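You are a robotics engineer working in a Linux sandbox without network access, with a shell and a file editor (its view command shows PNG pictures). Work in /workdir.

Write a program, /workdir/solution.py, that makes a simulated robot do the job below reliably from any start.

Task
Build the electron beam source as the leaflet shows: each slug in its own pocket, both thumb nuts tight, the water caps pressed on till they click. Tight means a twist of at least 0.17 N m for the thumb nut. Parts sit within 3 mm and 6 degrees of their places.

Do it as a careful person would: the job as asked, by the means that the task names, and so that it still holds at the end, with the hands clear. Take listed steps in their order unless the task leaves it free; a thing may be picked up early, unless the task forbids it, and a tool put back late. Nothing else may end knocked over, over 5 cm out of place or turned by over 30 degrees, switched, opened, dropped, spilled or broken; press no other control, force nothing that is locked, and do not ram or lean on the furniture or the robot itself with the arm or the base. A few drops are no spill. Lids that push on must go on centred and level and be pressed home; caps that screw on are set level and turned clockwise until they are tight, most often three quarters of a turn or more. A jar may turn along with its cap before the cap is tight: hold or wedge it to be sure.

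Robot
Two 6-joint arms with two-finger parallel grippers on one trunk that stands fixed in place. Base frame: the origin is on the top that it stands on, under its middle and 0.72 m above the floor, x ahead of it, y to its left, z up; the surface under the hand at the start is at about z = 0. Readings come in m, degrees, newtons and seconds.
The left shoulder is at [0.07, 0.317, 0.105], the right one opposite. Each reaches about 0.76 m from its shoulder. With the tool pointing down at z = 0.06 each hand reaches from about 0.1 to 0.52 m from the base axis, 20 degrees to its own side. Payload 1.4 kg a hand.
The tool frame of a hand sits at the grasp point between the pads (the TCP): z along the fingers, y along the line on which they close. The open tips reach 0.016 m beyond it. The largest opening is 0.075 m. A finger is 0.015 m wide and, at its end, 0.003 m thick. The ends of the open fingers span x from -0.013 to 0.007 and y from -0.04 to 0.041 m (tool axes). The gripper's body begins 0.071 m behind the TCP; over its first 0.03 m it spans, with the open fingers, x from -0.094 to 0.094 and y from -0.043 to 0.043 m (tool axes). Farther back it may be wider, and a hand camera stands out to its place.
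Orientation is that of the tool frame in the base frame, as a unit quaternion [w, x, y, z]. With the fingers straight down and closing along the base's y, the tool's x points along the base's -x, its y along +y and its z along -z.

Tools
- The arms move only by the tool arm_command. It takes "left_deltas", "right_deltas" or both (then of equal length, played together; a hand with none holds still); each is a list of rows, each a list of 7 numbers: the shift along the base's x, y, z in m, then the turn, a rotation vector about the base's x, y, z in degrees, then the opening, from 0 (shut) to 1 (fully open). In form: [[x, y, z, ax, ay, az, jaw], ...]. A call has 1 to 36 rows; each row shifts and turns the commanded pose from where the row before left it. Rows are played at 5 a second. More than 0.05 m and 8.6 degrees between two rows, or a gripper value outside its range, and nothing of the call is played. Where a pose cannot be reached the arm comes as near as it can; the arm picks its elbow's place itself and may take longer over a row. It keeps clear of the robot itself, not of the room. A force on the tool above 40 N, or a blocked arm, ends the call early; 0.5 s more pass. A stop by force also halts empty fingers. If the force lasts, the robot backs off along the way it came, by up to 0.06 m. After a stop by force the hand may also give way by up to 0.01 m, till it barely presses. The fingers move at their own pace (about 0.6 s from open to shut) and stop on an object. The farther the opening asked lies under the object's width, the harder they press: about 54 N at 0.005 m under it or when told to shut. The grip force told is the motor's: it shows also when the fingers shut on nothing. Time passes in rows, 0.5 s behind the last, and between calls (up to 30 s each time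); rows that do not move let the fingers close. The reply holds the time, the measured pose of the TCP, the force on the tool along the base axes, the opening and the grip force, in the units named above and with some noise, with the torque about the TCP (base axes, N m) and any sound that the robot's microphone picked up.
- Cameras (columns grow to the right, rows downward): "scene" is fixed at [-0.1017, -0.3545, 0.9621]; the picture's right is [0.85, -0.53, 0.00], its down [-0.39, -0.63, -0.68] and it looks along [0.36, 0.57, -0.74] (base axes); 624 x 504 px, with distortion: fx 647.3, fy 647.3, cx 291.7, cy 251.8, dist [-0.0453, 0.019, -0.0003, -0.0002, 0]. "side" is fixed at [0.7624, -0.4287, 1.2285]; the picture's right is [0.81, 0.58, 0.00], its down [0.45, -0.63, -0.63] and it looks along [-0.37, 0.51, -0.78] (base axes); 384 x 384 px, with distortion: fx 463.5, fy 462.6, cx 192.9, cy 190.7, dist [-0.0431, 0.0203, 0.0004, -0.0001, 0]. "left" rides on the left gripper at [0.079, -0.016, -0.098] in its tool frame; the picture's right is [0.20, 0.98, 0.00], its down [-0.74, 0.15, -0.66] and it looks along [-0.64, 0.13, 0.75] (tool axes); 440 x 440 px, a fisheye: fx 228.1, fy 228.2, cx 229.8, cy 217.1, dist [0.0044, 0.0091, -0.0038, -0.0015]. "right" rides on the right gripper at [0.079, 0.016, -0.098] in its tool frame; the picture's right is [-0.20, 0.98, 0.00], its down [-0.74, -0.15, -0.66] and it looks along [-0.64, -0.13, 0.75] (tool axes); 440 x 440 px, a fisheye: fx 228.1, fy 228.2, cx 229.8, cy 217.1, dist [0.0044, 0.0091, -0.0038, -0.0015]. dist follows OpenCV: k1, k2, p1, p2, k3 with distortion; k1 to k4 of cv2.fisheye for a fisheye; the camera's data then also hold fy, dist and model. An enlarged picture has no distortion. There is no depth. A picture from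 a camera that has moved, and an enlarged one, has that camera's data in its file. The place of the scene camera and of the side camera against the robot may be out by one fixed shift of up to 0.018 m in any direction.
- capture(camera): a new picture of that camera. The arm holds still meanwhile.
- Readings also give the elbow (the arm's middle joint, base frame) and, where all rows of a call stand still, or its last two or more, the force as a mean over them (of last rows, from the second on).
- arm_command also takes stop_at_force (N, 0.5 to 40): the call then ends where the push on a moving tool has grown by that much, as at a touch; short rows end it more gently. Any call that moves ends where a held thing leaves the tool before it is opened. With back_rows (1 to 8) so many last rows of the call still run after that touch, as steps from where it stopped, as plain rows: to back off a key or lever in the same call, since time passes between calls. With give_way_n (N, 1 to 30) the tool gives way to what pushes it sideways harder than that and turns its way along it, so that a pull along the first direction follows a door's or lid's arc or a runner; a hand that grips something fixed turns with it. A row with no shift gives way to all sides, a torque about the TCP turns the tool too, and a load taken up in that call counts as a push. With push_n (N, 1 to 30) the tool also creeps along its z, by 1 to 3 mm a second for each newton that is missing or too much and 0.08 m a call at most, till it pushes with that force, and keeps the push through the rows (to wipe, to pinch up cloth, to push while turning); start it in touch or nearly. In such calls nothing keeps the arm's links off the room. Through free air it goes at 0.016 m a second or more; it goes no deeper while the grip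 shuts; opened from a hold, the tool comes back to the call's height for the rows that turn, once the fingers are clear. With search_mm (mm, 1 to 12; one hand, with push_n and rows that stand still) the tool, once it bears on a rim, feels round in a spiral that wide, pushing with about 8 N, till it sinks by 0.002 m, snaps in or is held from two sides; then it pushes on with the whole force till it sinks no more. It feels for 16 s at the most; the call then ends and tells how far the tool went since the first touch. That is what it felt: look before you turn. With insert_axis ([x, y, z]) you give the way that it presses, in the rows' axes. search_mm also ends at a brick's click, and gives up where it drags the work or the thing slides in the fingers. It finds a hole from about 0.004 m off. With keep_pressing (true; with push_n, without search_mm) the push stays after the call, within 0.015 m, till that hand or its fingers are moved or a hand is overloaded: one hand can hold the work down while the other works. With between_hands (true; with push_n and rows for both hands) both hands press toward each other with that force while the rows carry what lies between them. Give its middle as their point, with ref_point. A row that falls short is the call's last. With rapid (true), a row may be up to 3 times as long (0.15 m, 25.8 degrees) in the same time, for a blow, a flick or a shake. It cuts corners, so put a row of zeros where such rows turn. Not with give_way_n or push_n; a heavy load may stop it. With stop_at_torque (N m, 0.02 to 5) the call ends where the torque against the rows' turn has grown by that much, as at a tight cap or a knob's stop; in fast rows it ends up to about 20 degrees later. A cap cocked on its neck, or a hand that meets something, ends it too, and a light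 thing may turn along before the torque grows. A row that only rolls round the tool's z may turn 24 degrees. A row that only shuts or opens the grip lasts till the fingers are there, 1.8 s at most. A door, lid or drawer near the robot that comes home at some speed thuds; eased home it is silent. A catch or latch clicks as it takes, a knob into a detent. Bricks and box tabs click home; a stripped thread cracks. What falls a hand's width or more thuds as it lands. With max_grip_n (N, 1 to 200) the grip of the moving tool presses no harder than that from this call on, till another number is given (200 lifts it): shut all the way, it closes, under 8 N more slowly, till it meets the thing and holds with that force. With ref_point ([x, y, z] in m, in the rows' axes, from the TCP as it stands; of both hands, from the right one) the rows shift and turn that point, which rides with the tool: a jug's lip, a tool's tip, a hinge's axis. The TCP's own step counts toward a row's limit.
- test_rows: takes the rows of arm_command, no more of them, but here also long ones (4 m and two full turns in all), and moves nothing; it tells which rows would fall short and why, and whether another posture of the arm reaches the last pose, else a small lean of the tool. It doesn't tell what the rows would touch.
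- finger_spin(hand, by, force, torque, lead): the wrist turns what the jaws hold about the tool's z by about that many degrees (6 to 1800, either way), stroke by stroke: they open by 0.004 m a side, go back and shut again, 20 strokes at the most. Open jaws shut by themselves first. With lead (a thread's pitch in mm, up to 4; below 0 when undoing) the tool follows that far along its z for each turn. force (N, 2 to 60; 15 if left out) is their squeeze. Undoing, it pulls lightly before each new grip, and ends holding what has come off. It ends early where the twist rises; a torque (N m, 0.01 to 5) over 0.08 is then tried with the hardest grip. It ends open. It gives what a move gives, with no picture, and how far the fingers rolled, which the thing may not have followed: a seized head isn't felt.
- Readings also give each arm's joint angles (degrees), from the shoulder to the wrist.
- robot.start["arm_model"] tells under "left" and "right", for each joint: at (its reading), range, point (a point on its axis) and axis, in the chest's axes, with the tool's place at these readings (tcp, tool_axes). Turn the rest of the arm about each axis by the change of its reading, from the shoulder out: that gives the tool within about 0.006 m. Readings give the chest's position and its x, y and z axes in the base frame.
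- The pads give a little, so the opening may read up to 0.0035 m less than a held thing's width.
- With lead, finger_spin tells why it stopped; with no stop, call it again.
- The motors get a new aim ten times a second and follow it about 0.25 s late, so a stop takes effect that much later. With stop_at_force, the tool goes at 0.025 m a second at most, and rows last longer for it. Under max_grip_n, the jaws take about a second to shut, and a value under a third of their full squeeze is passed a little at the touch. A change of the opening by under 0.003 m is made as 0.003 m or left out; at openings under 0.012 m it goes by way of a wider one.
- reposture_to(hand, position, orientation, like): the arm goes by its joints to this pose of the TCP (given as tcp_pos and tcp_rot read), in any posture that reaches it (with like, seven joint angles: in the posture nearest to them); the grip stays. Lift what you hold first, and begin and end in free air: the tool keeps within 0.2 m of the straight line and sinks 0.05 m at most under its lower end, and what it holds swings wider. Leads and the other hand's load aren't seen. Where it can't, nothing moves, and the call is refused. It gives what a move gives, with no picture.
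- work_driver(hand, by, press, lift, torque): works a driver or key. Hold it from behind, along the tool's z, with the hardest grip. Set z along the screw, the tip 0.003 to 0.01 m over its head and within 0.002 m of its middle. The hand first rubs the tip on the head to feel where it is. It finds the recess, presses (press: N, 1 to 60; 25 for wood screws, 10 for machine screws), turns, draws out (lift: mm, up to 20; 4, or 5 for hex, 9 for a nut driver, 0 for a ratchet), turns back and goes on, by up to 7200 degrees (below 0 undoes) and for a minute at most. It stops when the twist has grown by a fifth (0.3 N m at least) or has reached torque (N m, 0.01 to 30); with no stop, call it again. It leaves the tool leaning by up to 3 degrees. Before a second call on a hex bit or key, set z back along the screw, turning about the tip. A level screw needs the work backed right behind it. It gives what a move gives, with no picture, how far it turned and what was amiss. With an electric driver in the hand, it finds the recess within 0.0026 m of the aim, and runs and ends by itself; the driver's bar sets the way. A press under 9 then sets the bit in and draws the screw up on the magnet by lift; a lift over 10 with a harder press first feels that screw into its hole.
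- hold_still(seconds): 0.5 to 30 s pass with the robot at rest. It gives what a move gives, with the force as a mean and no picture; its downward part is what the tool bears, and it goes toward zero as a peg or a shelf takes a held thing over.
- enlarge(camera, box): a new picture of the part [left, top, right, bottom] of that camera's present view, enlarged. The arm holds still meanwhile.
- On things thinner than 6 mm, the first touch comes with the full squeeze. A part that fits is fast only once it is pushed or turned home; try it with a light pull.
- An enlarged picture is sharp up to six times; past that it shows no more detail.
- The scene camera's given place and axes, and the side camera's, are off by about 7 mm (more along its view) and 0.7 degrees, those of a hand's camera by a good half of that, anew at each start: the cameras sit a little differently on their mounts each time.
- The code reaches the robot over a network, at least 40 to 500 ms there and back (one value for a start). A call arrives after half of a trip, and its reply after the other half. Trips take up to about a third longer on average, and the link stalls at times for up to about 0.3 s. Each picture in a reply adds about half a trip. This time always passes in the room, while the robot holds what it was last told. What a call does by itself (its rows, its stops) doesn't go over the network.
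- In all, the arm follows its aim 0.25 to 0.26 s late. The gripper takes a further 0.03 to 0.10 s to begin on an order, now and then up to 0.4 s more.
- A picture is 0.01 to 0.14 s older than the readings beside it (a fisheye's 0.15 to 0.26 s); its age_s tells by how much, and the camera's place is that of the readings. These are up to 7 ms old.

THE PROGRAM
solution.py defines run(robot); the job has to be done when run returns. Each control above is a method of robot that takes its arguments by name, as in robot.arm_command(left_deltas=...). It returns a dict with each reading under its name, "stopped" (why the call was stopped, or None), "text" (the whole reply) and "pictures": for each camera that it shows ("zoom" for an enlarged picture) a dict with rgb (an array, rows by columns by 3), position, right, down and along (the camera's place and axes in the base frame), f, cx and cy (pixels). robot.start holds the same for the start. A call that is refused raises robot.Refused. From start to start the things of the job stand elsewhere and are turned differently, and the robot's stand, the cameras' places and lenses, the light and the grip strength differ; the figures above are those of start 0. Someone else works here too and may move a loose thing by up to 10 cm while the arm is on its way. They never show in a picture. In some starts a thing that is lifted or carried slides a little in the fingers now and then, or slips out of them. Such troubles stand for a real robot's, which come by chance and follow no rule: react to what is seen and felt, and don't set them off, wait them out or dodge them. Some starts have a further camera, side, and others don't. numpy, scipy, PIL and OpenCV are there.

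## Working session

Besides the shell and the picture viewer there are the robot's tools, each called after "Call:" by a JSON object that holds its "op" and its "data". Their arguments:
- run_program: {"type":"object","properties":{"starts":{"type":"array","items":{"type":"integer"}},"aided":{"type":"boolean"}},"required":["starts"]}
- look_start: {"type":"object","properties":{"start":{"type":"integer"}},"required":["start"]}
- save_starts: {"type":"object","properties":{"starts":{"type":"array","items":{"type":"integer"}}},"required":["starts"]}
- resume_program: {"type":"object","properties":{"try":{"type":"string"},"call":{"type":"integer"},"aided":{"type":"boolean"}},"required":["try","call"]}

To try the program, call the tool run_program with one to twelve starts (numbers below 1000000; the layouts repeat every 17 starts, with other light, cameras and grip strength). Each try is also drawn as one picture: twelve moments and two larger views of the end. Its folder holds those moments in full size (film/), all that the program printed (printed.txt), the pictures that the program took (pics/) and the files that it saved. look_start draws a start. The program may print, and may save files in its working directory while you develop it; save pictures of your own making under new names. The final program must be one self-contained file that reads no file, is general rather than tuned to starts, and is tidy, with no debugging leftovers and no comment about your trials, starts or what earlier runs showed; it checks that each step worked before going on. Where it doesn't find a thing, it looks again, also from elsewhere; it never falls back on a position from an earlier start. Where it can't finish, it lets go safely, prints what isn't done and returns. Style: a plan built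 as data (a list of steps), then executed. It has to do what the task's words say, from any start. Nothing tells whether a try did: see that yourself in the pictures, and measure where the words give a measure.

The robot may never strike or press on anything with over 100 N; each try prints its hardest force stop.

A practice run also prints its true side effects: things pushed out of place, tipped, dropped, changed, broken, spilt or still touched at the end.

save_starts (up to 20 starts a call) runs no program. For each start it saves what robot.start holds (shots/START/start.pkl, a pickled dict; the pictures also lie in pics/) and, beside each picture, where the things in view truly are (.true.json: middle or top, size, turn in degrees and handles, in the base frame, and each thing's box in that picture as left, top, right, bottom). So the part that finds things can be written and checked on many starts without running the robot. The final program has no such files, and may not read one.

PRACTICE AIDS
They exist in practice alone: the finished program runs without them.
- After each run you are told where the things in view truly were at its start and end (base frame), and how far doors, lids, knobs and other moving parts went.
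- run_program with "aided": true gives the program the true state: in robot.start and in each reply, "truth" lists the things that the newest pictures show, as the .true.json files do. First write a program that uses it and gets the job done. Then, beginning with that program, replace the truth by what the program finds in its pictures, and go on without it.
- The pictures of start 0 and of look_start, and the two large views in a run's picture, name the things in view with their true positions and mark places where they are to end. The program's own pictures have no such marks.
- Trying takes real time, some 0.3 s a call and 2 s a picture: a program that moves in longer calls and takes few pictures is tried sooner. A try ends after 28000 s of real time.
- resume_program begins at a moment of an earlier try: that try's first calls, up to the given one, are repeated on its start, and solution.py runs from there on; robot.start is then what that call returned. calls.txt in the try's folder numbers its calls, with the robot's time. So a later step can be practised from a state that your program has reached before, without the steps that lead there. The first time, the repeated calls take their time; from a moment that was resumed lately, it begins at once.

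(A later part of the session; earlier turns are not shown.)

View /workdir/pics/ends051.png

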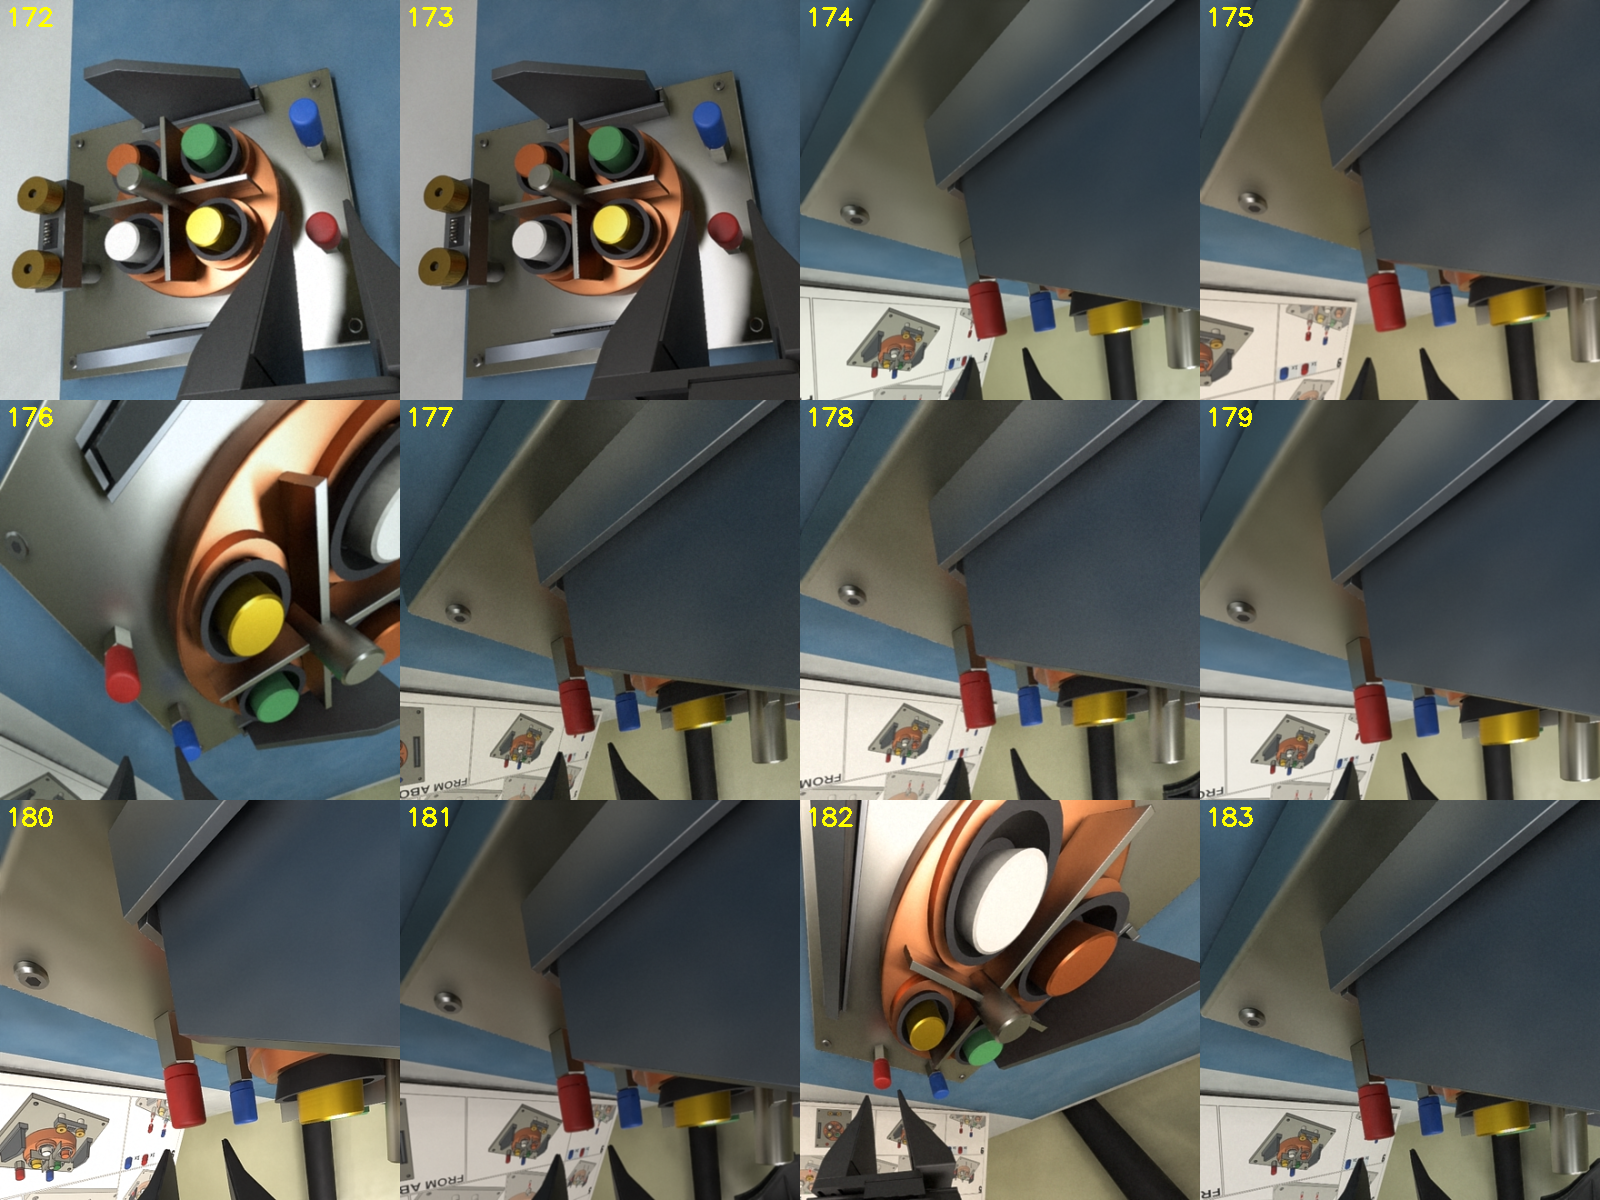

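```bash
cd /workdir; ls runs/051_start175/film | tail -4; python - <<'E'
import glob,re,cv2,numpy as np
z=sorted(glob.glob('runs/051_start175/pics/*_zoom.png'),key=lambda s:int(re.findall(r'(\d+)_zoom',s)[0]))
ims=[cv2.resize(cv2.imread(p),(400,400),interpolation=cv2.INTER_AREA) for p in z[-20:-16]]
cv2.imwrite('pics/n175.png',np.hstack(ims))
E
head -24 solution.py; cat src/h_plan.py
```

```text
08_738s.png
09_868s.png
10_1020s.png
11_1196s.png
"""Builds the electron beam source that the leaflet shows.

Lengths are in mm and angles in degrees. The world frame lies on the bench under the middle of the
source's base plate. Things are found by fitting their edges to pictures, and the plate serves as
the reference against which the cameras and the arms are calibrated while they work.
"""
from collections import Counter, namedtuple
from dataclasses import dataclass
from functools import lru_cache
from typing import Callable, NamedTuple

import cv2
import numpy as np
from scipy.sparse.csgraph import dijkstra
from scipy.spatial import ConvexHull
from scipy.spatial.transform import Rotation


class Trouble(Exception):
    """Something did not go as intended."""
    weight = 1    # how many tries it uses up


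class Impasse(Trouble):


# ------------------------------------------------------------------------------------------- plan

@dataclass(frozen=True, eq=False)
class Step:
    skill: Callable
    part: str
    seat: np.ndarray       # the part's pose when the step is done
    depth: float = 0.0     # how far it goes down from where it can first touch
    proud: float = 0.0     # how much of that is left when it has merely been set on
    slant: float = 35.0    # how far the hand may lean meanwhile

    @property
    def lift(self):
        return max(self.depth + 15, LIFT - self.seat[2, 3])

    def __str__(self):
        x, y = self.seat[:2, 3]
        return f'{self.skill.__name__.replace("_", " ")} the {self.part} at x {x:.0f}, y {y:.0f} mm on the plate'


SLUG_POCKETS = {'green': (1, 1), 'yellow': (1, -1), 'white': (-1, -1), 'orange': (-1, 1)}
PLAN = [
    *[Step(place, 'liner', shift(*POCKETS[pocket], 43.1), 8.6) for pocket in SLUG_POCKETS.values()],
    *[Step(place, f'{colour} slug', shift(*POCKETS[pocket], 47), 13.3) for colour, pocket in SLUG_POCKETS.items()],
    Step(place, 'cross', shift(15, 0, 42), 18.3),
    *[Step(place, 'pole piece', shift(*slot, 12), 14.5) for slot in SLOTS.values()],
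    *[Step(place, 'insulator', shift(*stud, 12), 44) for stud in STUDS.values()],
    Step(place, 'emitter', shift(-93, 0, 30) @ rot('z', 90), 26),
    *[step for stud in STUDS.values() for step in (Step(place, 'nut', shift(*stud, 50.1), 6, slant=12),
                                                   Step(tighten, 'nut', shift(*stud, 44)))],
    Step(press_on, 'blue cap', shift(*NIPPLES[1], 39.8), 17.2, proud=4, slant=60),
    Step(press_on, 'red cap', shift(*NIPPLES[-1], 39.8), 17.2, proud=4, slant=60)]
KIT = [step.part for step in PLAN if step.skill is not tighten]
```

View /workdir/pics/n175.png

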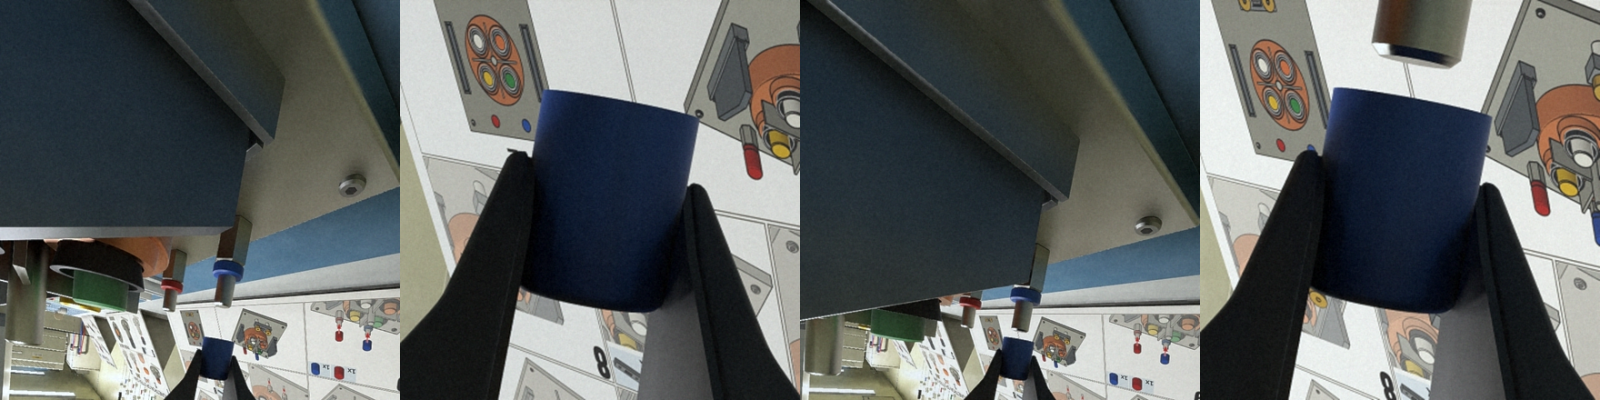

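```bash
cd /workdir; python - <<'E'
import glob,re,cv2,numpy as np
z=sorted(glob.glob('runs/051_start175/pics/*_zoom.png'),key=lambda s:int(re.findall(r'(\d+)_zoom',s)[0]))
ims=[cv2.resize(cv2.imread(p),(400,400),interpolation=cv2.INTER_AREA) for p in z[-25:-22]]
e=cv2.imread('runs/051_start175/film/11_1196s.png'); ims.append(cv2.resize(e,(int(e.shape[1]*400/e.shape[0]),400)))
cv2.imwrite('pics/n175b.png',np.hstack(ims))
E
cmp solution.py runs/051_start175/solution.py && echo "solution.py is the tested file"
```

```text
solution.py is the tested file
```

View /workdir/pics/n175b.png

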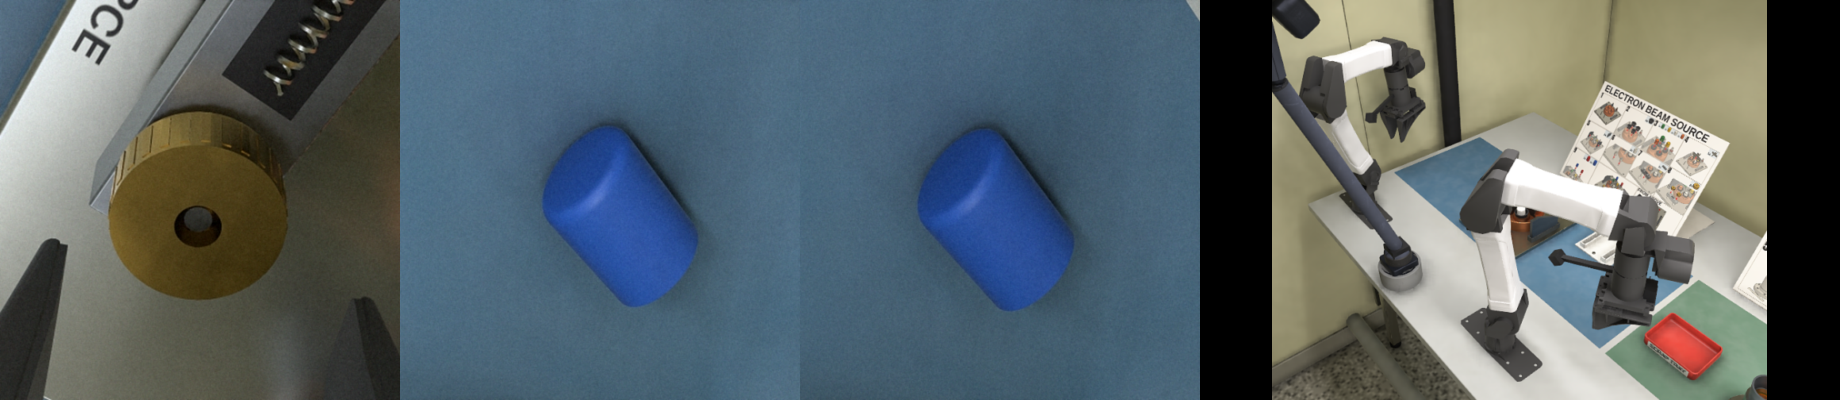

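```bash
cd /workdir; python - <<'E'
import glob,re,cv2,numpy as np
z=sorted(glob.glob('runs/051_start175/pics/*_zoom.png'),key=lambda s:int(re.findall(r'(\d+)_zoom',s)[0]))
ims=[cv2.resize(cv2.imread(p),(230,230),interpolation=cv2.INTER_AREA) for p in z[-39:-25]]
cv2.imwrite('pics/n175c.png',np.vstack([np.hstack(ims[:7]),np.hstack(ims[7:])]))
E
```

```text
(no output)
```

View /workdir/pics/n175c.png

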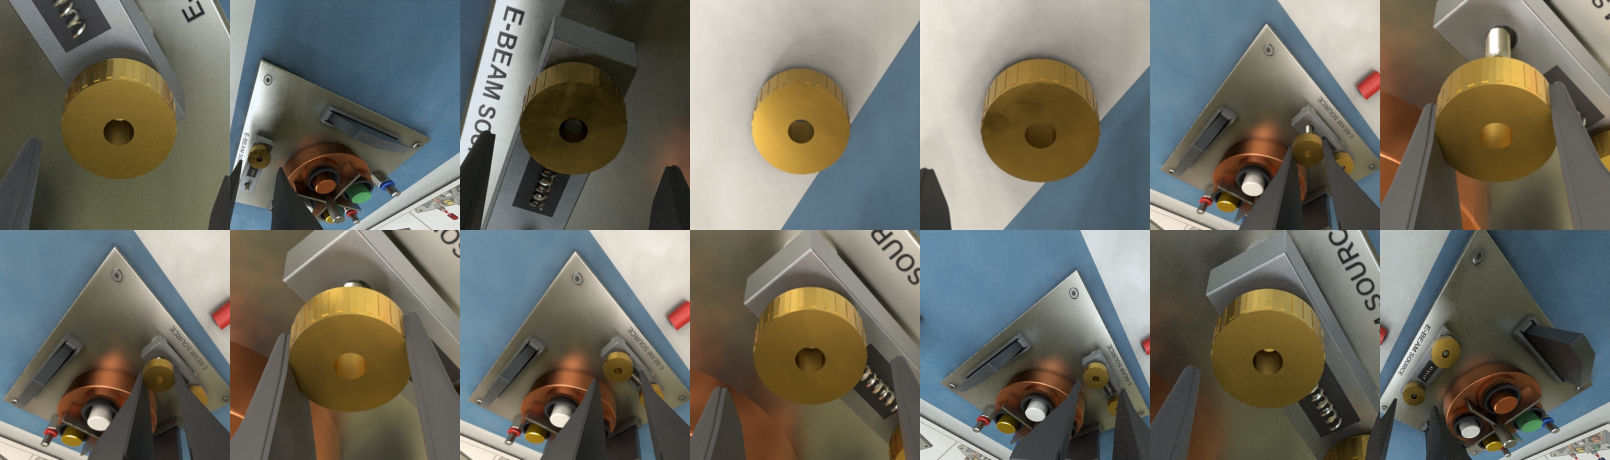

